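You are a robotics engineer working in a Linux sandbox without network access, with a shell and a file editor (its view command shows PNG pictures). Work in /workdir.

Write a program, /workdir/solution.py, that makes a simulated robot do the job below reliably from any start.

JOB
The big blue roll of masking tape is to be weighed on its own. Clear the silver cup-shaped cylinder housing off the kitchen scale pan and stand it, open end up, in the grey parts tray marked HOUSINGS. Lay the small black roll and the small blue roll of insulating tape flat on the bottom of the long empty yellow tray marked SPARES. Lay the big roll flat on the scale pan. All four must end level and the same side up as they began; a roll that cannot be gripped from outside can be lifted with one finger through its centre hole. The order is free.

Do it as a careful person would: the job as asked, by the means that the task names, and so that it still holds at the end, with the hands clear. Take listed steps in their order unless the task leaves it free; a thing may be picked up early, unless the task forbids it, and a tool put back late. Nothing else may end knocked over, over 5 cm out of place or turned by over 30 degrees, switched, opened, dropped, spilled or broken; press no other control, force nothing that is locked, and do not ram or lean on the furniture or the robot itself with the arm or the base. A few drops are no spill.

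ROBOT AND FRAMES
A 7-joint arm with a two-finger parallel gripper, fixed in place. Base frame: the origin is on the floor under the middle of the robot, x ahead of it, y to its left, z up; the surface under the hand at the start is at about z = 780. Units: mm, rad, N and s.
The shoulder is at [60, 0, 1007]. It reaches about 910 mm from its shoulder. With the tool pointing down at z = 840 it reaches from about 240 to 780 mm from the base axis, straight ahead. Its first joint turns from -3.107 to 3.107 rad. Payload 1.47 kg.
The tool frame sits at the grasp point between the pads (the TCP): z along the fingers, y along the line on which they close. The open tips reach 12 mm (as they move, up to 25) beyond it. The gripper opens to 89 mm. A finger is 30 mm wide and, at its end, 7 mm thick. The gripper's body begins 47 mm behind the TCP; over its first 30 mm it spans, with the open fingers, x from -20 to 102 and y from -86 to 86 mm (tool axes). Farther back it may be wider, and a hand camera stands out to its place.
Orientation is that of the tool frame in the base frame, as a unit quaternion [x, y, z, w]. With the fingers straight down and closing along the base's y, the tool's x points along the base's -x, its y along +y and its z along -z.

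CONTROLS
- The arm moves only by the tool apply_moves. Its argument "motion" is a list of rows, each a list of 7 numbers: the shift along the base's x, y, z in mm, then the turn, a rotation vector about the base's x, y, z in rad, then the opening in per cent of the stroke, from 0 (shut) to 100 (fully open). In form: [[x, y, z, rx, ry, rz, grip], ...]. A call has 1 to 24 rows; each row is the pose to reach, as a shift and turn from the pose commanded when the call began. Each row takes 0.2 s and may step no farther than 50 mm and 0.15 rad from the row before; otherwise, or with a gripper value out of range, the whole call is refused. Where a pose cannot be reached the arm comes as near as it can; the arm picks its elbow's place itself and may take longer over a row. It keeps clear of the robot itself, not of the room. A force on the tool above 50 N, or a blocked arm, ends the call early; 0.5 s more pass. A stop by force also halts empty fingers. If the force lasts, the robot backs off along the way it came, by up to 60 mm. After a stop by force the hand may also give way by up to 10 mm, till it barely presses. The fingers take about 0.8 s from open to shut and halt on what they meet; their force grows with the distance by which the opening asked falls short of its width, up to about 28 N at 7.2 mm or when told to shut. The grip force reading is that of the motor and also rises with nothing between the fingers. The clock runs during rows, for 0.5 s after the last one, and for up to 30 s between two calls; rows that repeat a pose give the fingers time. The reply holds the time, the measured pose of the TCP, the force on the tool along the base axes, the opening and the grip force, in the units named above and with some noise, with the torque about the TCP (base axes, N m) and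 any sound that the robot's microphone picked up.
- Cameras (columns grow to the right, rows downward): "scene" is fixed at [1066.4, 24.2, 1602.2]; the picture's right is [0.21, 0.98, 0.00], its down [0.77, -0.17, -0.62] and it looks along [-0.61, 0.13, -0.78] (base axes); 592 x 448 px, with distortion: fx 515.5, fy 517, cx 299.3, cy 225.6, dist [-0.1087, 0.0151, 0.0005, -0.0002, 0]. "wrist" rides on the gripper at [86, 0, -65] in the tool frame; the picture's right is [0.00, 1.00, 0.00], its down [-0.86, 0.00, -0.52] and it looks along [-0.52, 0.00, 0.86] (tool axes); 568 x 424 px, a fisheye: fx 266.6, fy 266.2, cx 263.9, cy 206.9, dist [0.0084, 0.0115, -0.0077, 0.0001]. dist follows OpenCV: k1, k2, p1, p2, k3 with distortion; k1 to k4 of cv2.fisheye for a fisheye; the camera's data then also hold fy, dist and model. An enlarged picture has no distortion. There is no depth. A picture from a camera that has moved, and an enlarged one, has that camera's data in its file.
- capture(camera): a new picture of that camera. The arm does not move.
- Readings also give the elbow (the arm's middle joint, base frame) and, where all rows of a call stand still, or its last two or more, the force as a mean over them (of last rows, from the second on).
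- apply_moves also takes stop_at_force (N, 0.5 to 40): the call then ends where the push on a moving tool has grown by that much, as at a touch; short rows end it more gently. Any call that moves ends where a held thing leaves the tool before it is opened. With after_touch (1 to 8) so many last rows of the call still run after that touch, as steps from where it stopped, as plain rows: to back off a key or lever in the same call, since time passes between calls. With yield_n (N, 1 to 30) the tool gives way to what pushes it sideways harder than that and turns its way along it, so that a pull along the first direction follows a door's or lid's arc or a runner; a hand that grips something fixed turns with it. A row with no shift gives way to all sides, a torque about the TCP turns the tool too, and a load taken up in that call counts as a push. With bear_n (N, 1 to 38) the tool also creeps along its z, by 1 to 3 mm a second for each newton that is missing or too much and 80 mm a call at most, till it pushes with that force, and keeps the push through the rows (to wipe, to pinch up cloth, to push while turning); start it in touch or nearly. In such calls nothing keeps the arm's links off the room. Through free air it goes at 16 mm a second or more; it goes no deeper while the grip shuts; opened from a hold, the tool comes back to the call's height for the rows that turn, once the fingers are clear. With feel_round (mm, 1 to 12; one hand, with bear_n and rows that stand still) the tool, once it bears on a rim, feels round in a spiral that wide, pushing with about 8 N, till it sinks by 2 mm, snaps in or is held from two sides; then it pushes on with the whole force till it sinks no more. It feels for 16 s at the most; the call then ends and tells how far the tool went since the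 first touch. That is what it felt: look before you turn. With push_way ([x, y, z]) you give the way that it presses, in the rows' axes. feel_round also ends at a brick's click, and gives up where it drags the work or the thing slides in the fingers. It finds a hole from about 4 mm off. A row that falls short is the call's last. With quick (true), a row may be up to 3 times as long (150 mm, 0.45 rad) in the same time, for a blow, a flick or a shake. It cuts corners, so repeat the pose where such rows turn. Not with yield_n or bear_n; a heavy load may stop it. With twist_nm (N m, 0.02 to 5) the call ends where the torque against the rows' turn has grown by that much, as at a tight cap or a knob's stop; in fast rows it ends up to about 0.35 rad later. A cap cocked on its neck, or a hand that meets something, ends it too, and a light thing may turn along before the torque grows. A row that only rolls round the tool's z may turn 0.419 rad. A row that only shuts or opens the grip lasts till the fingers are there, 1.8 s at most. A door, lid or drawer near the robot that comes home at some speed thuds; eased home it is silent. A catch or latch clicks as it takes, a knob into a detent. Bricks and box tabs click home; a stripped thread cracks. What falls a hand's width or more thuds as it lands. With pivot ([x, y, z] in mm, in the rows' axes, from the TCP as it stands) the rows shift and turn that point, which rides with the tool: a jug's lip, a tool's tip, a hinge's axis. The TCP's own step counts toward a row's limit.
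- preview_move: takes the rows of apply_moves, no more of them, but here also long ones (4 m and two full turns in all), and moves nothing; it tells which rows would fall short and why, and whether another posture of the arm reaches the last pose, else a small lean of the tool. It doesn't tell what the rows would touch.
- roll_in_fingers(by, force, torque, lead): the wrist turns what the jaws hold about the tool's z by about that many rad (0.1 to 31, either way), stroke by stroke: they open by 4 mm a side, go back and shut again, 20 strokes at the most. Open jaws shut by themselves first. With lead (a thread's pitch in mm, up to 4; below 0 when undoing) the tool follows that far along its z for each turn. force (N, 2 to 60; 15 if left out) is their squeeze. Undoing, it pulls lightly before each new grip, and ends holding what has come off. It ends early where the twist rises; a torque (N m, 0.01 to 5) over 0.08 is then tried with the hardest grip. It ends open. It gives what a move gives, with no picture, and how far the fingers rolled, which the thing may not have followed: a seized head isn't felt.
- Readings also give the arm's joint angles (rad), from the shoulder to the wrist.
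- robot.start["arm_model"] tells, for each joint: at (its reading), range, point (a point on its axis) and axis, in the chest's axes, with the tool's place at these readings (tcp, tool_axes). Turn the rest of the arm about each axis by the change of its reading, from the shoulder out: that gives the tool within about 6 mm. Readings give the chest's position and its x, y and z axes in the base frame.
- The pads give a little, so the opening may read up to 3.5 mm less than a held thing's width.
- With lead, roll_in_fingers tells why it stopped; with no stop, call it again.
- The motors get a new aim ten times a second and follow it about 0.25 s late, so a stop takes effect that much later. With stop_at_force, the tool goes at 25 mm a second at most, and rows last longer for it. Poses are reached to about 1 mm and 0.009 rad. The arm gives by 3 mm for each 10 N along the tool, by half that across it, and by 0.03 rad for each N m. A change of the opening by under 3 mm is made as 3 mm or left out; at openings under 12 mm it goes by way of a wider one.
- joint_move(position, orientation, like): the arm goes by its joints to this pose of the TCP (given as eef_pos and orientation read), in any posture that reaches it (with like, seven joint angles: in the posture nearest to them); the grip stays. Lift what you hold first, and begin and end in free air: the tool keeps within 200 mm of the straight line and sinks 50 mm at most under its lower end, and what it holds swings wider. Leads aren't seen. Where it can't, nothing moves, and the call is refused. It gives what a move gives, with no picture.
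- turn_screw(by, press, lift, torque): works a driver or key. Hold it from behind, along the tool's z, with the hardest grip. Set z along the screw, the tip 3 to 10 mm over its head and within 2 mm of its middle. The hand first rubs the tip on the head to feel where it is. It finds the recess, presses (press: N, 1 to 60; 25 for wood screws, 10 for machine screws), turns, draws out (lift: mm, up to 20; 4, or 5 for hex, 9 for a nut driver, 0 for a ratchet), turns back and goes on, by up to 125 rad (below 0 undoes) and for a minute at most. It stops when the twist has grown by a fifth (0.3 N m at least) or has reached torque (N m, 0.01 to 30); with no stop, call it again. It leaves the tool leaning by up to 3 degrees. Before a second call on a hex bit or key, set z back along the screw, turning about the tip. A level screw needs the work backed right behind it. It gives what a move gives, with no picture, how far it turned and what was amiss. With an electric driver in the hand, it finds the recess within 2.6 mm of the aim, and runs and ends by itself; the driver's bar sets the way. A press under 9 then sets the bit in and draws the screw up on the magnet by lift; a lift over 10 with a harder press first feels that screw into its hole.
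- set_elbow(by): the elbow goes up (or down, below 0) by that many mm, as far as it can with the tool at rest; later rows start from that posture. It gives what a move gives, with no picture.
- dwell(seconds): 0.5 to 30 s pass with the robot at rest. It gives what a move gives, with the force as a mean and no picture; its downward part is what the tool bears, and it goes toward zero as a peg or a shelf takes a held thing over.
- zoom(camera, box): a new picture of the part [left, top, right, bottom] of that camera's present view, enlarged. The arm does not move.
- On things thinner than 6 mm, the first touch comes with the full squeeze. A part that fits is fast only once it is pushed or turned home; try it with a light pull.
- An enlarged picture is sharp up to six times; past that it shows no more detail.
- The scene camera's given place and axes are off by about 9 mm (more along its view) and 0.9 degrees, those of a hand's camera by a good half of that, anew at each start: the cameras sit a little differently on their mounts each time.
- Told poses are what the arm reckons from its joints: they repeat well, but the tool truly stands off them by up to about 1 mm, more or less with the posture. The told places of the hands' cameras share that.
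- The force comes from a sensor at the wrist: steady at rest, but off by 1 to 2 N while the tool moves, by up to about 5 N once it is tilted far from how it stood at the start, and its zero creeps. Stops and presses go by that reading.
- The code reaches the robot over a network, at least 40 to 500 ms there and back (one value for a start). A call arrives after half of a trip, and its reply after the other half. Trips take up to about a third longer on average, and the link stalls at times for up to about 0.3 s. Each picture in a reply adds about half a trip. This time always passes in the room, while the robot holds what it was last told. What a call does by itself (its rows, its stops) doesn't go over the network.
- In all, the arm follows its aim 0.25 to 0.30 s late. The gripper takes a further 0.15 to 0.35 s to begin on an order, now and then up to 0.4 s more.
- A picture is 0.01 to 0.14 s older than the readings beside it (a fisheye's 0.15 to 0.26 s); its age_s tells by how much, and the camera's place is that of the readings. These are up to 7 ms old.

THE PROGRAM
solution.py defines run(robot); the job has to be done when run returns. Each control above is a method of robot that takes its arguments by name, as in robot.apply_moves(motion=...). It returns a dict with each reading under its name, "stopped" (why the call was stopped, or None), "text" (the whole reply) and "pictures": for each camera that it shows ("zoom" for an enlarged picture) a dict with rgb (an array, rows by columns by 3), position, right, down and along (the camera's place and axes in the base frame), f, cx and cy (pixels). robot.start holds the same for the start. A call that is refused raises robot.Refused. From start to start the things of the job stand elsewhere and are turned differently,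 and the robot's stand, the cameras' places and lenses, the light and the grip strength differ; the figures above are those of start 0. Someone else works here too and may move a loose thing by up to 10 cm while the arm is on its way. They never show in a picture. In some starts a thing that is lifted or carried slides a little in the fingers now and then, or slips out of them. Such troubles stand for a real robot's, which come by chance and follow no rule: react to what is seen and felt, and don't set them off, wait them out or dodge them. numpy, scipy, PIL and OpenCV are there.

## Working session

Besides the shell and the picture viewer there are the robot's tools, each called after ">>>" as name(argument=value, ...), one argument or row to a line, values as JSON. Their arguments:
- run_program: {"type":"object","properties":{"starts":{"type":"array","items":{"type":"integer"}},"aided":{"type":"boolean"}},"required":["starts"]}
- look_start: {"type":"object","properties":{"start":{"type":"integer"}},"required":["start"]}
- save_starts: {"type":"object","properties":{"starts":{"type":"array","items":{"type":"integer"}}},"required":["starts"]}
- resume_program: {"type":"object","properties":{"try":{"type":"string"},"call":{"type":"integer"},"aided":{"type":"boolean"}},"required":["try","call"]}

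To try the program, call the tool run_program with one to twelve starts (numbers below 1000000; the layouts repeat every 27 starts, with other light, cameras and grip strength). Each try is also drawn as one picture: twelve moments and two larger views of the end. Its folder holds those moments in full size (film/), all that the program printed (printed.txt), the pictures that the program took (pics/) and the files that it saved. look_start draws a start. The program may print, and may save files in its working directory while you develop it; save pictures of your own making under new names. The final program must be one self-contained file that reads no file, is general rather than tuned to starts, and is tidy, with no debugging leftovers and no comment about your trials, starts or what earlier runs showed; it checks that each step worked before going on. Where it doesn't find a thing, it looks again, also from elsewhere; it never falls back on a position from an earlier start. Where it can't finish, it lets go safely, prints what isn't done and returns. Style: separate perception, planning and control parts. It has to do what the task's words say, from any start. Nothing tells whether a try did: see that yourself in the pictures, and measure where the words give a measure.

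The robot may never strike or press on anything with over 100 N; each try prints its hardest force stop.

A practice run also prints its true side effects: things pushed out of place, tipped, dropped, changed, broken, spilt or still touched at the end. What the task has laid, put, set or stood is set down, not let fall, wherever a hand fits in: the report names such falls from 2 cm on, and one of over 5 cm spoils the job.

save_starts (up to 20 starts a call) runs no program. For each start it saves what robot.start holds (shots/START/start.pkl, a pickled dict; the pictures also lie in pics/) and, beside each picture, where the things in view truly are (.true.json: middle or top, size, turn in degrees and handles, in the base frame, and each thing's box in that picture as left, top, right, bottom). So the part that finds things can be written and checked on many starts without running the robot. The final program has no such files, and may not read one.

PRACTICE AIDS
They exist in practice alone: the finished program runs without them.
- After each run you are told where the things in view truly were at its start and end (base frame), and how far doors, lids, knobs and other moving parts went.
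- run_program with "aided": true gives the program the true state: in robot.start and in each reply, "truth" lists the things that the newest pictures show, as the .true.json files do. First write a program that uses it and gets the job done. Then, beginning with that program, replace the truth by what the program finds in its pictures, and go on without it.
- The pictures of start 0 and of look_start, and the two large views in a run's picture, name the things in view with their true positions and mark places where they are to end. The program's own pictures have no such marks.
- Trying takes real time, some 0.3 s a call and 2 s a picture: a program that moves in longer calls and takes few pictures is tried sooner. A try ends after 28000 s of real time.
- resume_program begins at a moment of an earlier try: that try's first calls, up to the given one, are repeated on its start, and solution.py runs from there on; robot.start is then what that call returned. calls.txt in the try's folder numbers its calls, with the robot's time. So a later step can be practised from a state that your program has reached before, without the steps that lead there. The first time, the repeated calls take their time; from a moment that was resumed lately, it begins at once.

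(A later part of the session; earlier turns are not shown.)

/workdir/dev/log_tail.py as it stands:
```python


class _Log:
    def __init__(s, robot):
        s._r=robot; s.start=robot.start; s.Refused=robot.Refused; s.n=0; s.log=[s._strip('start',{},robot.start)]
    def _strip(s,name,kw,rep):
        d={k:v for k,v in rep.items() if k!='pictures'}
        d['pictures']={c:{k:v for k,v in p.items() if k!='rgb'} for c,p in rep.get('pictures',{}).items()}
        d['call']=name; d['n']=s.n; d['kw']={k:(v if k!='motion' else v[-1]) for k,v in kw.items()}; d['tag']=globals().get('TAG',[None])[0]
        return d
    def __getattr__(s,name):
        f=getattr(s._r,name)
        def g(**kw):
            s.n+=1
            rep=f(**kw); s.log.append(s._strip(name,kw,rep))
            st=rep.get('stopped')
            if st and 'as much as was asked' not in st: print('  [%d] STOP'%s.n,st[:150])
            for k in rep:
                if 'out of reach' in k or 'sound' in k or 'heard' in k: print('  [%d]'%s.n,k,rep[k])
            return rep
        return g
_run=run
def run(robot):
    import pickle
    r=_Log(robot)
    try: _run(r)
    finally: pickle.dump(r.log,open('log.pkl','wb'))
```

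```bash
cd /workdir; ls; ls src dev; wc -l src/*; cat build.sh; cat src/a_model.py
```

```text
build.sh
dev
pics
runs
shots
solution.py
src
start0
dev:
aided_job.py
cam.py
data.py
dbg_tail.py
dims.py
drop_tail.py
ed.py
ev1.pkl
ev1.py
ev1s.py
ev1t.py
ev2.py
ev3.py
lib.py
log_tail.py
lv.py
m_scene0.png
m_scene1.png
m_scene2.png
m_wrist0.png
m_wrist1.png
m_wrist2.png
mounts.pkl
prof.py
rect.py
show.py
slips.py
t1.py
t2.py
tab.py
truecal.py
v.png

src:
a_model.py
b_perception.py
c_planning.py
d_control.py
e_job.py
  224 src/a_model.py
  427 src/b_perception.py
  207 src/c_planning.py
   99 src/d_control.py
  303 src/e_job.py
 1260 total
#!/bin/bash
cd /workdir
cat src/a_model.py src/b_perception.py src/c_planning.py src/d_control.py src/e_job.py > solution.py
if [ "$1" = dev ]; then cat dev/dbg_tail.py $2 dev/log_tail.py >> solution.py; fi
python3 -c "import ast;ast.parse(open('/workdir/solution.py').read())"; python3 -m pyflakes solution.py 2>/dev/null; wc -l solution.py
"""Clear a kitchen scale, put the loose things in their trays and lay the big tape roll on the pan.

Parts: model (sizes and poses), perception (wrist pictures to poses), planning (grips, places and
routes), control (arm moves) and the job, which ties them together. Units: mm, rad, N.
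"""
from contextlib import suppress
from dataclasses import dataclass, field, replace
from itertools import product

import cv2
import numpy as np
from scipy import fft
from scipy.optimize import least_squares
from scipy.spatial.transform import Rotation

# ======================================================================================= model

BENCH = 780.0
SHOULDER = np.array([60.0, 0.0, 1007.0])
STROKE = 88.8
PAD_HALF = 15.5  # half a finger's width
UP = np.array([0.0, 0.0, 1.0])


@dataclass(frozen=True)
class RoundKind:
    name: str
    radius: float
    hole: float
    height: float

    @property
    def grip_width(self):
        """What the fingers shut on: the whole thing if they can span it, else its wall."""
        return 2 * self.radius if 2 * self.radius < STROKE else self.radius - np.sqrt(self.hole ** 2 - PAD_HALF ** 2)


@dataclass(frozen=True)
class BoxKind:
    """A tray or the scale: half sizes, and heights of the rim and of what things stand on."""
    name: str
    half: tuple
    height: float
    floor: float


BIG = RoundKind("big blue roll", 56.0, 38.1, 25.0)
BLUE = RoundKind("small blue roll", 31.0, 17.5, 19.0)
BLACK = RoundKind("small black roll", 31.0, 17.5, 19.0)
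HOUSING = RoundKind("silver housing", 20.0, 16.8, 25.0)
DARK_HOUSING = RoundKind("black housing", 20.0, 16.8, 25.0)
BUTTON = RoundKind("tare button", 9.0, 0.0, 4.0)
SCALE = BoxKind("scale", (110.0, 85.0), 18.0, 18.0)
SPARES = BoxKind("SPARES tray", (100.0, 52.0), 24.0, 3.0)
HOUSINGS = BoxKind("HOUSINGS tray", (73.0, 50.0), 22.0, 3.0)
TRAY_WALL = 4.0
PAN_MIDDLE, PAN_HALF = np.array([18.0, 0.0]), np.array([70.0, 73.0])  # in the scale's axes
BUTTON_PLACE = np.array([-86.0, -55.0])
GOALS = {HOUSING: HOUSINGS, BLACK: SPARES, BLUE: SPARES, BIG: SCALE}


def direction(angle):
    return np.stack([np.cos(angle), np.sin(angle)], axis=-1)


def turned(points, angle):
    c, s = np.cos(angle), np.sin(angle)
    return np.asarray(points) @ np.array([[c, s], [-s, c]])


def wrap(angle):
    return (angle + np.pi) % (2 * np.pi) - np.pi


def length(vectors):
    return np.linalg.norm(vectors, axis=-1)


def azimuth(point):
    return np.arctan2(point[..., 1] - SHOULDER[1], point[..., 0] - SHOULDER[0])


def tip_reach(opening):
    """How far the finger tips stand beyond the TCP; they swing forward as they close."""
    return float(np.interp(opening, [0, 13, 27, 44, 62, 76, STROKE], [24.6, 25.1, 24.9, 23.4, 20.3, 16.6, 12.0]))


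@dataclass
class Round:
    """A roll or a housing: its middle and the way its axis points."""
    kind: RoundKind
    middle: np.ndarray
    axis: np.ndarray = field(default_factory=UP.copy)

    @property
    def xy(self):
        return self.middle[:2]

    @property
    def tilt(self):
        return float(np.arccos(np.clip(self.axis[2], -1, 1)))

    @property
    def half_height(self):
        return self.kind.height / 2 * abs(np.cos(self.tilt)) + self.kind.radius * np.sin(self.tilt)

    @property
    def top(self):
        return self.middle[2] + self.half_height

    @property
    def foot(self):
        return self.middle[2] - self.half_height

    def gap(self, points):
        return length(points - self.xy) - self.kind.radius


@dataclass
class Box:
    """A tray or the scale, standing on the bench."""
    kind: BoxKind
    xy: np.ndarray
    yaw: float

    @property
    def top(self):
        return BENCH + self.kind.height

    @property
    def floor(self):
        return BENCH + self.kind.floor

    def to_own(self, points):
        return turned(points - self.xy, -self.yaw)

    def to_base(self, points):
        return turned(points, self.yaw) + self.xy

    def outside(self, points):
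        """Distance from the outline; below 0 inside it."""
        beyond = np.abs(self.to_own(points)) - self.kind.half
        return length(np.maximum(beyond, 0)) + np.minimum(beyond.max(axis=-1), 0)

    def gap(self, points):
        """Distance from what is solid: a tray's walls, or the scale's whole body."""
        outside = self.outside(points)
        return outside if self.kind is SCALE else np.maximum(outside, -outside - TRAY_WALL)


@dataclass
class Pose:
    """A tool pose. heading: the side on which the camera stands; lean: the fingers' slant away from it."""
    position: np.ndarray
    heading: float
    lean: float = 0.0

    @property
    def rotation(self):
        return Rotation.from_euler("ZXY", [self.heading, np.pi, -self.lean])

    @property
    def twist(self):
        """About the angle of the arm's last joint."""
        return azimuth(self.position) - self.heading

    def at_height(self, z):
        return replace(self, position=np.array([*self.position[:2], z]))

    def shifted(self, by):
        return replace(self, position=self.position + by)

    def toward(self, other, part):
        return Pose(*(own + part * (far - own) for own, far in zip(vars(self).values(), vars(other).values())))


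@dataclass
class Hold:
    """How a thing sits between the fingers: its middle and its axis in the tool's axes."""
    kind: RoundKind
    middle: np.ndarray
    axis: np.ndarray

    @classmethod
    def of(cls, thing, pose):
        return cls(thing.kind, *pose.rotation.inv().apply([thing.middle - pose.position, thing.axis]))

    def thing(self, pose):
        return Round(self.kind, pose.position + pose.rotation.apply(self.middle), pose.rotation.apply(self.axis))

    @property
    def depth(self):
        """How far the finger tips reach down past the thing's top."""
        return self.kind.height / 2 + (self.middle - [0, 0, tip_reach(self.kind.grip_width)]) @ self.axis


class World(dict):
    """Each thing as it was last seen, by its kind."""

    def rounds(self):
        return [thing for thing in self.values() if isinstance(thing, Round)]

    def floor_at(self, xy):
        return max((box.floor for box in self.values() if isinstance(box, Box) and box.outside(xy) < 0), default=BENCH)

    def obstacles(self, but):
        things = [thing for thing in self.values() if thing.kind is not but]
        if SCALE in self:
            things.append(Round(BUTTON, np.array([*self[SCALE].to_base(BUTTON_PLACE), self[SCALE].top + BUTTON.height / 2])))
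        return things

    def is_done(self, kind):
        thing, goal = self.get(kind), self.get(GOALS[kind])
        if thing is None or goal is None or thing.tilt > 0.08 or abs(thing.middle[2] - kind.height / 2 - goal.floor) > 5:
            return False
        if goal.kind is SCALE:
            return bool(np.all(np.abs(goal.to_own(thing.xy) - PAN_MIDDLE) < PAN_HALF - kind.radius - 2))
        return bool(goal.outside(thing.xy) < -kind.radius)


class Setback(Exception):
    """A step did not work out; the job looks at the bench again and goes on from what it sees."""
```

```bash
cd /workdir; cat src/b_perception.py
```

```text
# ================================================================================== perception

LIGHT, WARMTH, GREEN = range(3)
CHANNELS = np.array([[1 / 3, 1 / 3, 1 / 3], [0.5, 0.0, -0.5], [-1.0, 2.0, -1.0]], np.float32)
FAINT_SLOPE, CLEAR_SLOPE = 1.5, 7.0  # grey levels a pixel
CORE = 3.0
DISPLAY_PLACE, DISPLAY_HALF = np.array([-86.0, 0.0]), (12.0, 30.0)


@dataclass
class Edges:
    """Edge points on a thing's top face, in its own axes.

    sign: whether the channel rises (1) or falls (-1) along the normal, or may do either (0).
    far_only: the edge shows only where its normal points away from the camera.
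    rise: its height over the face.
    """
    points: np.ndarray
    normals: np.ndarray
    channel: np.ndarray
    sign: np.ndarray
    far_only: np.ndarray
    rise: np.ndarray

    def __add__(self, other):
        return Edges(*(np.concatenate(pair) for pair in zip(vars(self).values(), vars(other).values())))

    def __getitem__(self, which):
        return Edges(*(column[which] for column in vars(self).values()))

    def __len__(self):
        return len(self.points)


def edges_of(points, normals, channel, sign, far_only=False, rise=0.0):
    return Edges(points, normals, *(np.full(len(points), value) for value in (channel, sign, far_only, rise)))


def ring(radius, count=48):
    return radius * direction(np.arange(count) * 2 * np.pi / count)


def circle(radius, channel, sign, at=(0.0, 0.0), count=48, **traits):
    return edges_of(ring(radius, count) + at, ring(1.0, count), channel, sign, **traits)


def rectangle(half, corner, channel, sign, at=(0.0, 0.0), spacing=5.0, **traits):
    points, normals = [], []
    for quarter in range(4):
        normal, along = direction(quarter * np.pi / 2), direction((quarter + 1) * np.pi / 2)
        run = half[(quarter + 1) % 2] - corner
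        for offset in np.linspace(-run, run, int(2 * run / spacing) + 1):
            points.append(normal * half[quarter % 2] + along * offset + at)
            normals.append(normal)
    return edges_of(np.array(points), np.array(normals), channel, sign, **traits)


def roll_edges(kind, channel):
    """The card core's two edges and the tape's outline."""
    return (circle(kind.hole + CORE, channel, -1, count=96) + circle(kind.hole, LIGHT, 1, far_only=True)
            + circle(kind.radius, channel, 1, far_only=True))


PATTERNS = {
    BIG: roll_edges(BIG, WARMTH),
    BLUE: roll_edges(BLUE, WARMTH),
    BLACK: roll_edges(BLACK, LIGHT),
    HOUSING: (circle(HOUSING.hole, LIGHT, 1, count=72) + circle(19.8, LIGHT, 0, count=24)
              + circle(12.2, LIGHT, -1, count=24, rise=-1.5) + circle(10.0, LIGHT, 1, count=24, rise=-1.5)),
    DARK_HOUSING: (circle(DARK_HOUSING.hole, LIGHT, 1) + circle(DARK_HOUSING.radius, LIGHT, 1, far_only=True)
                   + circle(11.9, LIGHT, -1, count=36, rise=-1.5) + circle(8.4, LIGHT, 1, count=24, rise=-1.5)),
    SCALE: (rectangle((109.0, 84.0), 20, LIGHT, 0, spacing=8.0)
            + rectangle(DISPLAY_HALF, 2, GREEN, -1, at=DISPLAY_PLACE, spacing=2.5)
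            + circle(8.8, LIGHT, 1, at=BUTTON_PLACE, count=32, rise=1.5)),
    SPARES: rectangle(SPARES.half, 8, WARMTH, -1, far_only=True) + rectangle((97.0, 49.0), 8, LIGHT, 1),
    HOUSINGS: rectangle(HOUSINGS.half, 8, LIGHT, 0, spacing=8.0) + rectangle((70.0, 47.2), 7, LIGHT, 1, spacing=3.0),
}


@dataclass
class Patch:
    """Points on a top face, with the ranges of their red over blue and their lightness, both against the room's."""
    points: np.ndarray
    warmth: tuple = (0.0, np.inf)
    lightness: tuple = (0.0, np.inf)


def inset(kind, by):
    return rectangle(np.subtract(kind.half, by), 5, LIGHT, 0).points


BLUISH, GREYISH = (0.0, 0.72), (0.72, 1.24)
COLOURS = {
    BIG: [Patch(ring(50.0), BLUISH)],
    BLUE: [Patch(ring(26.0), BLUISH), Patch(ring(19.0), warmth=(0.8, 2.5))],
    BLACK: [Patch(ring(26.0), GREYISH, lightness=(0.0, 0.95)), Patch(ring(19.0), warmth=(1.2, 2.5))],
    HOUSING: [Patch(ring(18.3), GREYISH, lightness=(0.7, np.inf)), Patch(ring(5.0), warmth=(0.0, 1.3)),
              Patch(ring(26.0), warmth=(0.6, np.inf))],
    DARK_HOUSING: [Patch(ring(18.3), GREYISH, lightness=(0.0, 0.65)), Patch(ring(5.0), lightness=(0.0, 0.25))],
    SCALE: [Patch(inset(SCALE, 20), GREYISH, lightness=(0.65, np.inf))],
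    SPARES: [Patch(inset(SPARES, 10), warmth=(1.7, np.inf))],
    HOUSINGS: [Patch(inset(HOUSINGS, 10), GREYISH, lightness=(0.15, 0.8))],
}


@dataclass
class Face:
    """The plane of a thing's top: its middle and its axes, as columns."""
    origin: np.ndarray
    axes: np.ndarray

    def place(self, points, rise=0.0):
        return self.origin + points @ self.axes[:, :2].T + np.multiply.outer(rise, self.axes[:, 2])

    def meet(self, eye, rays, rise=0.0):
        """Where rays from the eye meet the face, in its own axes."""
        normal = self.axes[:, 2]
        hits = eye + rays * (((self.origin - eye) @ normal + rise) / (rays @ normal))[..., None]
        return (hits - self.origin) @ self.axes[:, :2]

    def nudged(self, change):
        return Face(self.origin + change[:3], Rotation.from_rotvec(change[3:]).as_matrix() @ self.axes)


def warmth_and_lightness(colours):
    return np.median((colours[:, 0] + 2) / (colours[:, 2] + 2)), np.median(colours.mean(axis=1))


@dataclass
class Camera:
    """The wrist camera's colour cast (red over blue) and its error on the mount: a shift and a turn in its axes."""
    cast: float = 1.0
    mount: np.ndarray = field(default_factory=lambda: np.zeros(6))


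class View:
    """A wrist picture, with the place it was taken from and the part of it that nothing hides."""

    def __init__(self, picture, reading, camera):
        self.lens, self.cast = picture, camera.cast
        self.rgb = picture["rgb"].astype(np.float32)
        self.channels = cv2.GaussianBlur(self.rgb, (0, 0), 0.7) @ CHANNELS.T
        self.told_axes = np.column_stack([picture["right"], picture["down"], picture["along"]])
        self.set_mount(camera.mount)
        self.clear = np.ones(self.rgb.shape[:2], np.uint8)
        self._hide_gripper(reading)
        self.room_warmth, self.room_lightness = warmth_and_lightness(self.rgb[self.clear > 0])

    def set_mount(self, mount):
        self.eye = self.lens["position"] + self.told_axes @ mount[:3]
        self.axes = self.told_axes @ Rotation.from_rotvec(mount[3:]).as_matrix()

    def project(self, points):
        local = (points - self.eye) @ self.axes
        sideways = np.maximum(length(local[..., :2]), 1e-9)
        angle = np.arctan2(sideways, local[..., 2])
        bent = angle * np.polyval([*self.lens["dist"][3::-1], 1.0], np.minimum(angle, 1.5) ** 2)
        scale = np.array([self.lens["f"], self.lens["fy"]])
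        return local[..., :2] * (bent / sideways)[..., None] * scale + [self.lens["cx"], self.lens["cy"]]

    def sample(self, image, points):
        pixels = self.project(points).astype(np.float32).reshape(len(points), -1, 2)
        return cv2.remap(image, pixels, None, cv2.INTER_LINEAR).reshape(points.shape[:-1] + image.shape[2:])

    def sees(self, points):
        return self.sample(self.clear, points) > 0

    def faces(self, thing):
        """Whether a round thing's top is turned to the camera enough to be measured."""
        to_eye = self.eye - face_of(thing).origin
        return thing.axis @ to_eye > 0.45 * length(to_eye)

    def shows_colour(self, face, patch):
        places = face.place(patch.points)
        colours = self.sample(self.rgb, places)[self.sees(places)]
        if not len(colours):
            return False
        glare = colours[:, 2] > 245
        colours[glare, 0] = colours[glare, 2] * self.cast
        warmth, lightness = warmth_and_lightness(colours)
        return (patch.warmth[0] < warmth / self.cast < patch.warmth[1]
                and patch.lightness[0] <= lightness / self.room_lightness < patch.lightness[1])

    def pixel_size(self, point):
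        return length(point - self.eye) / self.lens["f"]

    def hide(self, points):
        hull = cv2.convexHull(np.round(self.project(points)).astype(np.int32))
        cv2.fillConvexPoly(self.clear, hull, 0)
        cv2.polylines(self.clear, [hull], True, 0, thickness=7)

    def hide_round(self, thing):
        rim = face_of(thing).place(ring(thing.kind.radius))
        self.hide(np.concatenate([rim, rim - thing.axis * thing.kind.height]))

    def _hide_gripper(self, reading):
        rows, columns = np.indices(self.clear.shape)
        self.clear[np.hypot(columns - self.lens["cx"], rows - self.lens["cy"]) > 1.11 * self.lens["f"]] = 0
        cv2.rectangle(self.clear, (0, 0), self.clear.shape[::-1], 0, thickness=7)
        pad, tip = reading["opening"] / 2, tip_reach(reading["opening"])
        blocks = [(PAD_HALF, (pad, pad + 7.5), (tip - 40, tip)), (8, (pad + 7, pad + 14.5), (tip - 40, tip - 8)),
                  (14, (pad + 2, pad + 20), (tip - 60, tip - 41)), (12, (pad + 2, pad + 42), (tip - 75, tip - 55)),
                  (20, (0, 55), (-60, -45))]
        tool = Rotation.from_quat(reading["orientation"])
        for half, across, along in blocks:
            for side in (1, -1):
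                corners = [(x, side * y, z) for x in (-half, half) for y in across for z in along]
                self.hide(tool.apply(corners) + reading["eef_pos"])


def face_of(thing):
    if isinstance(thing, Box):
        return Face(np.array([*thing.xy, thing.top]), Rotation.from_euler("z", thing.yaw).as_matrix())
    return Face(thing.middle + thing.axis * thing.kind.height / 2, Rotation.align_vectors(thing.axis, UP)[0].as_matrix())


def thing_at(kind, face):
    if isinstance(kind, BoxKind):
        return Box(kind, face.origin[:2], np.arctan2(face.axes[1, 0], face.axes[0, 0]))
    return Round(kind, face.origin - face.axes[:, 2] * kind.height / 2, face.axes[:, 2])


@dataclass
class Trace:
    """The edges of a pattern that were found in a view, as rays in the camera's axes."""
    view: View
    edges: Edges
    rays: np.ndarray
    strength: np.ndarray
    looked_for: int

    def misses(self, face):
        found = face.meet(self.view.eye, self.rays @ self.view.axes.T, self.edges.rise)
        return ((found - self.edges.points) * self.edges.normals).sum(axis=1)


def trace_edges(view, edges, face, reach):
    """Look along each edge's normal, up to reach mm either way, for the step that belongs there."""
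    places = face.place(edges.points)
    away = ((places - view.eye) * (edges.normals @ face.axes[:, :2].T)).sum(axis=1) > 0
    edges = edges[view.sees(places) & (away | ~edges.far_only)]
    if not len(edges):
        return Trace(view, edges, np.zeros((0, 3)), np.zeros(0), 0)
    step = view.pixel_size(face.origin) / 3
    offsets = step * np.arange(-np.ceil(reach / step) - 3, np.ceil(reach / step) + 4)
    lines = face.place(edges.points[:, None] + offsets[:, None] * edges.normals[:, None], edges.rise[:, None])
    each = np.arange(len(edges))
    values = view.sample(view.channels, lines)[each, :, edges.channel]
    slopes, offsets = (values[:, 4:] - values[:, :-4]) * 0.75, offsets[2:-2]
    slopes = np.where(edges.sign[:, None] == 0, np.abs(slopes), slopes * edges.sign[:, None])
    inner = slopes[:, 1:-1]
    peaks = (inner > slopes[:, :-2]) & (inner >= slopes[:, 2:]) & (inner > FAINT_SLOPE) & view.sees(lines)[:, 3:-3]
    best = 1 + np.argmax(peaks * np.sqrt(np.abs(inner)) * np.exp(-(offsets[1:-1] / reach) ** 2), axis=1)
    before, peak, after = (slopes[each, best + shift] for shift in (-1, 0, 1))
    offset = offsets[best] + step * (before - after) / (2 * np.minimum(before - 2 * peak + after, -1e-6))
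    found = peaks.any(axis=1)
    rays = (face.place(edges.points + offset[:, None] * edges.normals, edges.rise) - view.eye) @ view.axes
    return Trace(view, edges[found], rays[found], (peak / np.hypot(peak, CLEAR_SLOPE))[found], len(edges))


@dataclass
class Fit:
    """quality: the share of the edges in view that lie where they should; shown: the share in view."""
    face: Face
    trace: Trace
    quality: float
    shown: float


SLIDE, SLIDE_AND_TURN, SLIDE_AND_RISE, ANY_WAY = [0, 1], [0, 1, 5], [0, 1, 2], [0, 1, 2, 3, 4]


def fit_face(view, kind, face, freedoms):
    """Move the face, in the given freedoms, till the kind's pattern lies on the picture's edges."""
    edges = PATTERNS[kind]
    basis = np.diag([1, 1, 1, *[1 / length(edges.points).max()] * 3])[freedoms]
    pixel = view.pixel_size(face.origin)
    for reach in (2.5 + pixel, 1.0 + pixel, 2 * pixel):
        trace = trace_edges(view, edges, face, reach)
        if len(trace.edges) < 20:
            return Fit(face, trace, 0.0, 0.0)
        change = least_squares(lambda x: np.r_[trace.misses(face.nudged(x @ basis)), 0.03 * x], np.zeros(len(basis)),
                               loss="soft_l1", f_scale=0.5 * pixel, max_nfev=15).x
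        face = face.nudged(change @ basis)
    agreement = np.exp(-0.5 * (trace.misses(face) / (0.3 + 0.5 * pixel)) ** 2)
    return Fit(face, trace, agreement @ trace.strength / trace.looked_for, view.sees(face.place(edges.points)).mean())


class TopView:
    """The directions of a picture's edges, redrawn on a level plane, for matching patterns against."""

    def __init__(self, view, middle, half, cell):
        self.view, self.cell, self.face = view, cell, Face(middle, np.eye(3))
        count = fft.next_fast_len(int(2 * half / cell))
        ticks = cell * (np.arange(count) - count // 2)
        self.grid = np.stack(np.meshgrid(ticks, ticks), axis=-1)
        sampled = view.sample(np.dstack([view.channels, view.clear]), self.face.place(self.grid))
        smooth = cv2.GaussianBlur(sampled[..., :3], (0, 0), 0.7)
        slope = np.gradient(smooth, axis=1) + 1j * np.gradient(smooth, axis=0)
        slope = np.moveaxis(slope / np.hypot(np.abs(slope), CLEAR_SLOPE) * sampled[..., 3:], -1, 0)
        self.spectra = {True: fft.fft2(slope), False: fft.fft2(slope ** 2)}

    def match(self, edges, axes):
        """How well the edges fit, from 0 to 1, with their middle at each cell and their face turned to the axes."""
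        face, eye = Face(self.face.origin, axes), self.view.eye
        spots, beside = (self.face.meet(eye, face.place(points, edges.rise) - eye)
                         for points in (edges.points, edges.points + turned(edges.normals, np.pi / 2)))
        normals = (beside - spots) @ [-1j, 1] / length(beside - spots)
        weights = np.where(edges.sign == 0, normals ** 2, normals * edges.sign)
        columns, rows = np.round(spots / self.cell).astype(int).T % len(self.grid)
        spectrum = 0
        for channel, signed in set(zip(edges.channel, edges.sign != 0)):
            own = (edges.channel == channel) & ((edges.sign != 0) == signed)
            kernel = np.zeros(self.grid.shape[:2], np.complex64)
            np.add.at(kernel, (rows[own], columns[own]), weights[own])
            spectrum += self.spectra[signed][channel] * fft.fft2(kernel).conj()
        return fft.ifft2(spectrum).real / len(edges)


def likely_faces(view, kind, around, within, tops, turns, count=8):
    """The best matches of the kind's pattern near a place, over the given heights of its top and turns."""
    edges = PATTERNS[kind]
    extent = length(edges.points).max()
    matches = []
    for top in tops:
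        top_view = TopView(view, np.array([*around, top]), within + 1.3 * extent, np.clip(extent / 40, 1.0, 1.6))
        near = length(top_view.grid) <= within
        for axes in turns:
            score = top_view.match(edges, axes)
            peaks = near & (score > 0.12) & (score == cv2.dilate(score, np.ones((5, 5))))
            matches += [(value, Face(top_view.face.place(spot), axes)) for value, spot in zip(score[peaks], top_view.grid[peaks])]
    chosen = []
    for _, face in sorted(matches, key=lambda match: -match[0]):
        if all(length(face.place(edges.points) - other.place(edges.points)).max() > 6 for other in chosen):
            chosen.append(face)
            if len(chosen) == count:
                break
    return chosen


def best_fit(view, kind, faces, freedoms, quality, shown):
    """The best fit from these first guesses that is good enough, enough in view and of the right colours."""
    fits = [fit_face(view, kind, face, freedoms) for face in faces]
    fits = [fit for fit in fits if fit.quality >= quality and fit.shown >= shown
            and all(view.shows_colour(fit.face, patch) for patch in COLOURS[kind])]
    return max(fits, key=lambda fit: fit.quality * np.sqrt(fit.shown), default=None)


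def turns_about(axis, angles):
    return list(Rotation.from_rotvec(np.outer(angles, axis)).as_matrix())


LEVEL = [np.eye(3)]
TILTED = LEVEL + [turn for way in ring(1.0, 10) for turn in turns_about([*way, 0], (0.3, 0.6, 0.9))]
LEAST_QUALITY, SURE_QUALITY = 0.42, 0.65


def find_box(view, kind, around, within, shown=0.75):
    turns = turns_about(UP, np.radians(np.arange(0, 360 if kind is SCALE else 180, 3)))
    faces = likely_faces(view, kind, around, within, [BENCH + kind.height], turns, count=12)
    return best_fit(view, kind, faces, SLIDE_AND_TURN, LEAST_QUALITY, shown)


def find_box_again(view, box, within):
    """A box of which only a part is in view: where it was, unless it fits clearly better somewhere else."""
    same = best_fit(view, box.kind, [face_of(box)], SLIDE_AND_TURN, 0.3, 0.25)
    other = find_box(view, box.kind, box.xy, within, shown=0.4)
    return other if same is None or (other and other.quality > same.quality + 0.1) else same


def find_level_round(view, kind, around, within):
    tops = BENCH + kind.height + np.array([1.5, SCALE.floor])
    return best_fit(view, kind, likely_faces(view, kind, around, within, tops, LEVEL), SLIDE_AND_RISE, LEAST_QUALITY, 0.6)


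def find_flat_round(view, kind, around, within, floor_at):
    """A round thing that lies flat on the floor that floor_at gives for its place."""
    fit = find_level_round(view, kind, around, within)
    if fit is None:
        return None
    ray = fit.face.origin - view.eye
    stretch = (floor_at(fit.face.origin[:2]) + kind.height - view.eye[2]) / ray[2]
    flat = fit_face(view, kind, Face(view.eye + stretch * ray, np.eye(3)), SLIDE)
    lies_flat = abs(stretch - 1) < 0.03 and flat.quality > 0.8 * fit_face(view, kind, fit.face, ANY_WAY).quality
    return flat if lies_flat else None


def find_propped_round(view, kind, around, within):
    """A round thing that leans or lies on something else."""
    faces = likely_faces(view, kind, around, within, BENCH + kind.height + np.arange(3, 50, 10), TILTED)
    return best_fit(view, kind, faces, ANY_WAY, LEAST_QUALITY + 0.1, 0.6)


def find(view, kind, around, within, floor_at):
    if isinstance(kind, BoxKind):
        return find_box(view, kind, around, within)
    flat = find_flat_round(view, kind, around, within, floor_at)
    if flat and flat.quality > SURE_QUALITY:
        return flat
    propped = find_propped_round(view, kind, around, within)
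    return propped if flat is None or (propped and flat.quality < 0.8 * propped.quality) else flat


def find_between_fingers(view, expected, pose):
    """The thing near where it is expected, allowing for a slide along the fingers and a swivel between them."""
    face = face_of(expected)
    turns = [turn @ face.axes for turn in turns_about(pose.rotation.apply([0, 1, 0]), np.linspace(-0.6, 0.6, 9))]
    faces = likely_faces(view, expected.kind, face.origin[:2], 20, face.origin[2] + np.arange(-20, 9, 4), turns, count=4)
    return best_fit(view, expected.kind, [face, *faces], ANY_WAY, 0.35, 0.35)


MOUNT_SPREAD = np.array([4.0, 4.0, 8.0, 0.008, 0.008, 0.008])


def fit_mount(fits, top):
    """The camera's mount error that makes several views agree on one level round face, and how far they still differ."""
    def misses(unknowns):
        for fit in fits:
            fit.trace.view.set_mount(unknowns[:6] * MOUNT_SPREAD)
        face = Face(np.array([*unknowns[6:], top]), np.eye(3))
        return np.concatenate([fit.trace.misses(face) for fit in fits])

    start = np.r_[np.zeros(6), fits[0].face.origin[:2]]
    sound = np.abs(np.concatenate([fit.trace.misses(fit.face) for fit in fits])) < 1.0
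    unknowns = least_squares(lambda x: np.r_[misses(x)[sound] / 3.0, x[:6]], start).x
    return unknowns[:6] * MOUNT_SPREAD, np.std(misses(unknowns)[sound])
```

```bash
cd /workdir; cat src/c_planning.py src/d_control.py
```

```text
# ==================================================================================== planning

TWISTS = np.radians(np.arange(-155, 31, 5))
LEANS = np.array([0.0, 0.1, 0.2, 0.3])
HOVER, CLOSE_LOOK, WIDE_LOOK = 875.0, 930.0, 1020.0  # heights of the TCP
SIGHT = {HOVER: 130.0, CLOSE_LOOK: 150.0, WIDE_LOOK: 210.0}  # how far around a look from there is trusted
LOOK_TWISTS = (-np.pi / 2, -2.6)
SWEEP = np.array([(530, 450), (540, 230), (690, 100), (510, -110), (400, 80), (500, -330), (680, -130), (680, 340), (380, 360)], float)
BACK_OF_BENCH = 765.0  # tall equipment stands beyond this x
CLUTTER_TOP = 803.0
AMPLE = 10.0  # more clearance than this is of no use
TIP_GAP = 2.5  # between the finger tips and a gripped thing's underside
RELEASE = 9.0  # how much wider the fingers open to let go
WALL_OPENING, WALL_DRAG = 36.0, 12.0


@dataclass
class Choice:
    merit: float
    pose: Pose
    opening: float
    room: float


def best_of(choices):
    best = max(choices, key=lambda choice: choice.merit)
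    if not np.isfinite(best.merit):
        raise Setback("it is out of reach")
    return best


def look_pose(xy, height, twist):
    """A pose within reach from which the wrist camera looks down on the place, clear of the fingers."""
    place = xy - 45 * direction(azimuth(xy) - twist)
    place[0] = min(place[0], BACK_OF_BENCH - 90)
    place = SHOULDER[:2] + np.clip(length(place - SHOULDER[:2]), 290, 655) * direction(azimuth(place))
    return Pose(np.array([*place, height]), azimuth(place) - twist)


def search_looks(last_seen):
    """(place, height, twist) of the looks for a thing: where it was last seen, then all over the bench."""
    if last_seen is None:
        return [(xy, WIDE_LOOK, twist) for twist in LOOK_TWISTS for xy in SWEEP]
    nearest_first = SWEEP[np.argsort(length(SWEEP - last_seen.xy))]
    return ([(last_seen.xy, height, twist) for twist in LOOK_TWISTS for height in (CLOSE_LOOK, WIDE_LOOK)]
            + [(xy, WIDE_LOOK, LOOK_TWISTS[0]) for xy in nearest_first])


def calibration_poses(xy):
    place = look_pose(xy, CLOSE_LOOK, 0.0).position[:2]
    return [Pose(np.array([*place, z]), azimuth(place) - twist) for twist, z in ((-2.6, 900), (0.5, 900), (-1.1, 965))]


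def within_reach(places, heading, lean):
    """Whether the arm can work over the places with its camera short of the back of the bench."""
    wrist = length(places + 247 * np.sin(lean) * direction(heading) - SHOULDER[:2])
    stretch = np.hypot(wrist - 76, HOVER - 15 + 247 * np.cos(lean) - SHOULDER[2])
    twist = azimuth(places) - heading
    return ((stretch < 642) & (wrist > 240) & (twist > TWISTS[0] - 0.05)
            & (118 * np.cos(heading) < np.maximum(BACK_OF_BENCH - 25 - places[:, 0], 10)))


def hand_outline(opening, width):
    """The lowest points of the fingers, on their way between an opening and a width, and of the camera; tool axes."""
    pad, tip = opening / 2, tip_reach(width)
    half = np.array([(x, pad + y, tip) for x in np.linspace(-PAD_HALF, PAD_HALF, 7) for y in (0, 3.7, 7.5)]
                    + [(x, pad + y, tip - 8) for x in np.linspace(-8, 8, 4) for y in (11, 14.5)]
                    + [(x, 15, -43) for x in (70, 95, 118)])
    return np.concatenate([half, half * [1, -1, 1]])


def room_at(points, obstacles):
    """The least sideways clearance of each set of points from the obstacles that they don't pass over."""
    room = np.full(len(points), np.inf)
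    for obstacle in obstacles:
        low = points[0, :, 2] < obstacle.top + 1.5
        if low.any():
            room = np.minimum(room, obstacle.gap(points[:, low, :2]).min(axis=1))
    return room


def grip_pose(thing, heading, lean):
    """The deepest grip across the thing's middle in which the fingers stay above its underside."""
    pose = Pose(thing.middle, heading, lean)
    corners = pose.rotation.apply([(x, 0, tip_reach(thing.kind.grip_width)) for x in (-PAD_HALF, PAD_HALF)])
    return pose.shifted(UP * ((-corners @ thing.axis).max() - thing.kind.height / 2 + TIP_GAP) / thing.axis[2])


def wall_top(roll, xy):
    """The height of the roll's top face at a place."""
    return roll.middle[2] + (roll.kind.height / 2 - (xy - roll.xy) @ roll.axis[:2]) / roll.axis[2]


def lies_in_hole(thing, roll):
    return length(thing.xy - roll.xy) < roll.kind.hole - thing.kind.radius / 2 and thing.middle[2] < roll.top


class Planner:
    """Chooses what to move next, how to grip it, where to put it and the way there."""

    def __init__(self, world):
        self.world = world
        self.blocked_poses = []
        self.spare_place = None  # free bench on which the big roll can wait

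    def first_to_move(self, kind, start):
        """The thing itself, or another one that lies on it, around it or in the room that it needs."""
        thing = self.world.get(kind)
        others = [other for other in self.world.rounds() if other.kind in GOALS and other.kind is not kind]
        for other in others if thing else []:
            lies_on_it = other.gap(thing.xy) < kind.radius - 5 and other.middle[2] > thing.middle[2] + 4
            if lies_on_it or lies_in_hole(thing, other):
                return other.kind
        for other in others:
            if GOALS[other.kind] is GOALS[kind] and self.world.is_done(other.kind) and self.preview_place(kind, start).room < 3:
                return other.kind
        return kind

    def goal_of(self, kind):
        """The kind of box that the thing goes to; None for the big roll as long as the pan is not clear."""
        scale = self.world.get(SCALE)
        if kind is BIG and scale and any(other.kind is not BIG and scale.outside(other.xy) < 0 for other in self.world.rounds()):
            return None
        return GOALS[kind]

    def outside_grip(self, kind, least_lean, start):
        thing, obstacles = self.world[kind], self.world.obstacles(kind)
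        choices = []
        for heading, lean, play in product(azimuth(thing.xy) - TWISTS, LEANS[LEANS >= least_lean], (10, 6, 3.5)):
            pose = grip_pose(thing, heading, lean)
            choice = self._rate(pose.position[None], pose, kind, kind.grip_width + 2 * play, obstacles, play, start)
            to_camera, askew, _ = Hold.of(thing, pose).axis
            choice.merit += 5 * to_camera - 15 * lean - 40 * abs(askew)
            choices.append(choice)
        return best_of(choices)

    def wall_grip(self, kind, start):
        """A grip with one finger through the hole, on the side with most room and, given the choice, the near one."""
        roll = self.world[kind]
        inside = [other for other in self.world.rounds() if other is not roll and lies_in_hole(other, roll)]
        obstacles = [other for other in self.world.obstacles(kind) if not any(other is thing for thing in inside)]
        choices = []
        for heading, side in product(azimuth(roll.xy) - TWISTS, (np.pi / 2, -np.pi / 2)):
            outward = direction(heading + side)
            xy = roll.xy + (kind.radius - kind.grip_width / 2) * outward
            pose = Pose(np.array([*xy, wall_top(roll, xy) - kind.height + 2 * TIP_GAP + tip_reach(kind.grip_width)]), heading)
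            choice = self._rate(pose.position[None], pose, kind, WALL_OPENING + 2 * WALL_DRAG, obstacles, AMPLE, start)
            gap = min((thing.gap(roll.xy + kind.hole * outward) for thing in inside), default=0.0)
            choice.merit += 0.5 * gap - 0.03 * length(xy - SHOULDER[:2]) - 20 * abs(direction(heading) @ roll.axis[:2])
            choices.append(choice)
        return replace(best_of(choices), opening=WALL_OPENING)

    def preview_place(self, kind, start):
        """The best way to put the thing in its tray, over the leans with which it could be picked up."""
        level = Round(kind, np.zeros(3))
        return best_of([choice for lean in LEANS for choice in
                        self._places(Hold.of(level, grip_pose(level, 0.0, lean)), GOALS[kind], lean, 15 * lean, start)])

    def place(self, hold, goal, start):
        """The best pose for setting the held thing down, as nearly level as the arm's reach allows."""
        levelling = np.arctan2(-hold.axis[0], -hold.axis[2])
        leans = np.arange(np.clip(levelling, -0.4, LEANS[-1]), LEANS[-1] + 0.05, 0.1)
        return best_of([choice for lean in leans for choice in self._places(hold, goal, lean, 50 * abs(lean - levelling), start)])

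    def route(self, hold, start, end):
        """Poses from over start to over end: low, yet clear of all even if the thing slides down the fingers."""
        count = 1 + int(max(length(end.position[:2] - start.position[:2]) / 20, abs(end.heading - start.heading) / 0.12))
        return [self.raised(hold, start.toward(end, part)) for part in np.linspace(0, 1, count + 1)]

    def raised(self, hold, pose):
        kind, thing = hold.kind, hold.thing(pose)
        top = max([CLUTTER_TOP] + [other.top for other in self.world.obstacles(kind) if other.gap(thing.xy) < kind.radius + 22])
        tips = pose.position[2] - tip_reach(kind.grip_width)
        return pose.shifted(UP * max(top + kind.height + 1 - tips, top + 10 - thing.foot))

    def _spots(self, kind, goal):
        """Where the thing's middle may go. A roll keeps to an end of its tray, to leave room for the other."""
        grid = np.array(list(product(np.arange(-60, 61, 4.0), np.arange(-20, 21, 4.0))))
        if goal is None:
            return np.c_[self.spare_place + grid / 2, np.full(len(grid), BENCH + kind.height / 2)]
        inside = np.all(np.abs(grid) < np.subtract(goal.half, TRAY_WALL + kind.radius + 3), axis=1)
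        own = {SCALE: PAN_MIDDLE[None], HOUSINGS: grid[inside], SPARES: grid[inside & (np.abs(grid[:, 0]) > 42)]}[goal]
        return np.c_[self.world[goal].to_base(own), np.full(len(own), self.world[goal].floor + kind.height / 2)]

    def _places(self, hold, goal, lean, cost, start):
        kind, spots = hold.kind, self._spots(hold.kind, goal)
        obstacles = [other for other in self.world.obstacles(kind) if other.gap(spots[:, :2]).min() < 140]
        own_room = room_at(spots[:, None] - UP * (kind.height / 2 - TIP_GAP), obstacles) - kind.radius
        for heading in azimuth(spots.mean(axis=0)) - TWISTS:
            pose = Pose(np.zeros(3), heading, lean)
            choice = self._rate(spots - hold.thing(pose).middle, pose, kind, kind.grip_width + RELEASE, obstacles, own_room, start)
            choice.merit -= cost
            yield choice

    def _rate(self, positions, pose, kind, opening, obstacles, own_room, start):
        """The best of the positions for a tool turned like the pose: roomy, near the start and not found blocked before."""
        hand = positions[:, None] + pose.rotation.apply(hand_outline(opening, kind.grip_width))
        room = np.minimum(room_at(hand, obstacles), np.minimum(own_room, AMPLE))
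        merit = room - 0.5 * abs(pose.heading - start.heading) - 0.015 * length(positions[:, :2] - start.position[:2])
        for blocked in self.blocked_poses:
            apart = np.hypot(length(positions[:, :2] - blocked.position[:2]) / 15, np.sin(pose.heading - blocked.heading) / 0.4)
            merit -= 4 * np.exp(-apart ** 2)
        merit[~within_reach(positions[:, :2], pose.heading, pose.lean)] = -np.inf
        best = np.argmax(merit)
        return Choice(merit[best], replace(pose, position=positions[best]), opening, room[best])


# ===================================================================================== control

class Arm:
    """Moves the tool along straight legs and keeps track of the pose that was last commanded."""

    ROWS = 20
    TURN_STEP = 0.13

    def __init__(self, robot):
        self.robot = robot
        self.reading = robot.start
        self.grip = STROKE
        self._take_over_measured_pose()

    @property
    def opening(self):
        return self.reading["opening"]

    @property
    def measured_pose(self):
        position, last_joint = np.array(self.reading["eef_pos"], float), self.reading["joint angles"][6]
        camera_side = Rotation.from_quat(self.reading["orientation"]).apply([1.0, 0.0, 0.0])
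        twist = last_joint + wrap(azimuth(position) - np.arctan2(camera_side[1], camera_side[0]) - last_joint)
        return Pose(position, azimuth(position) - twist, -np.arcsin(camera_side[2]))

    @property
    def tip_height(self):
        return self.reading["eef_pos"][2] - tip_reach(self.opening)

    def _take_over_measured_pose(self):
        self.pose, self.rotation = self.measured_pose, Rotation.from_quat(self.reading["orientation"])

    def _send(self, poses, **options):
        """One call of rows. True if the tool got to the last of them without a stop."""
        grip = float(np.clip(100 * self.grip / STROKE, 0, 100))
        rows = [np.r_[pose.position - self.pose.position, (pose.rotation * self.rotation.inv()).as_rotvec(), grip].tolist()
                for pose in poses]
        try:
            self.reading = self.robot.apply_moves(motion=rows, **options)
        except self.robot.Refused:
            return False
        self.pose, self.rotation = poses[-1], poses[-1].rotation
        miss = length(self.measured_pose.position - self.pose.position)
        if self.reading["stopped"] or miss > 2.5 or "out of reach" in self.reading["text"]:
            self._take_over_measured_pose()
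        return not self.reading["stopped"] and miss < 6.0

    def move(self, *legs, step=40.0, **options):
        """Go through the given poses, by step mm a row at most. False if the arm was stopped or fell short."""
        poses = []
        for start, end in zip((self.pose, *legs), legs):
            turn = np.hypot(end.heading - start.heading, end.lean - start.lean)
            count = 1 + int(max(length(end.position - start.position) / step, turn / self.TURN_STEP))
            poses += [start.toward(end, part) for part in np.arange(1, count + 1) / count]
        return all(self._send(poses[first:first + self.ROWS], **options) for first in range(0, len(poses), self.ROWS))

    def feel_down_to(self, z, force=4.0, step=3.0):
        """Sink slowly to the height and stop at a touch. True if nothing was touched."""
        return self.move(self.pose.at_height(z), step=step, stop_at_force=force)

    def rise_to(self, z):
        for _ in range(3):
            if self.pose.position[2] > z - 3 or self.move(self.pose.at_height(z), step=15.0):
                return
        raise Setback("the hand cannot rise")

    def travel(self, pose, opening=None):
        """Rise clear of the things on the bench, then go to the pose and bring the fingers to the opening."""
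        self.rise_to(HOVER)
        if opening is not None:
            self.grip = opening
        if not (self.move(pose) or self.move(pose, step=15.0, stop_at_force=10.0)):
            raise Setback("the hand was stopped on its way")
        if opening is not None and abs(self.opening - opening) > 3:
            self.set_opening(opening)

    def set_opening(self, opening):
        self.grip = opening
        if not self._send([self.pose]):
            self._send([self.pose])

    def shut_on(self, width):
        """Shut the fingers. True if they halt on something that wide."""
        self.set_opening(0.0)
        return self.grips(width)

    def grips(self, width):
        return self.grip == 0 and abs(self.opening - width) < 5.5

    def loosen(self, by=RELEASE):
        if self.grip == 0:
            self.set_opening(self.opening + by)

    def picture(self):
        """A wrist picture with the readings that go with it, taken once the arm has come to rest."""
        self.reading = self.robot.dwell(seconds=0.5)
        return self.robot.capture(camera="wrist")["pictures"]["wrist"], self.reading
```

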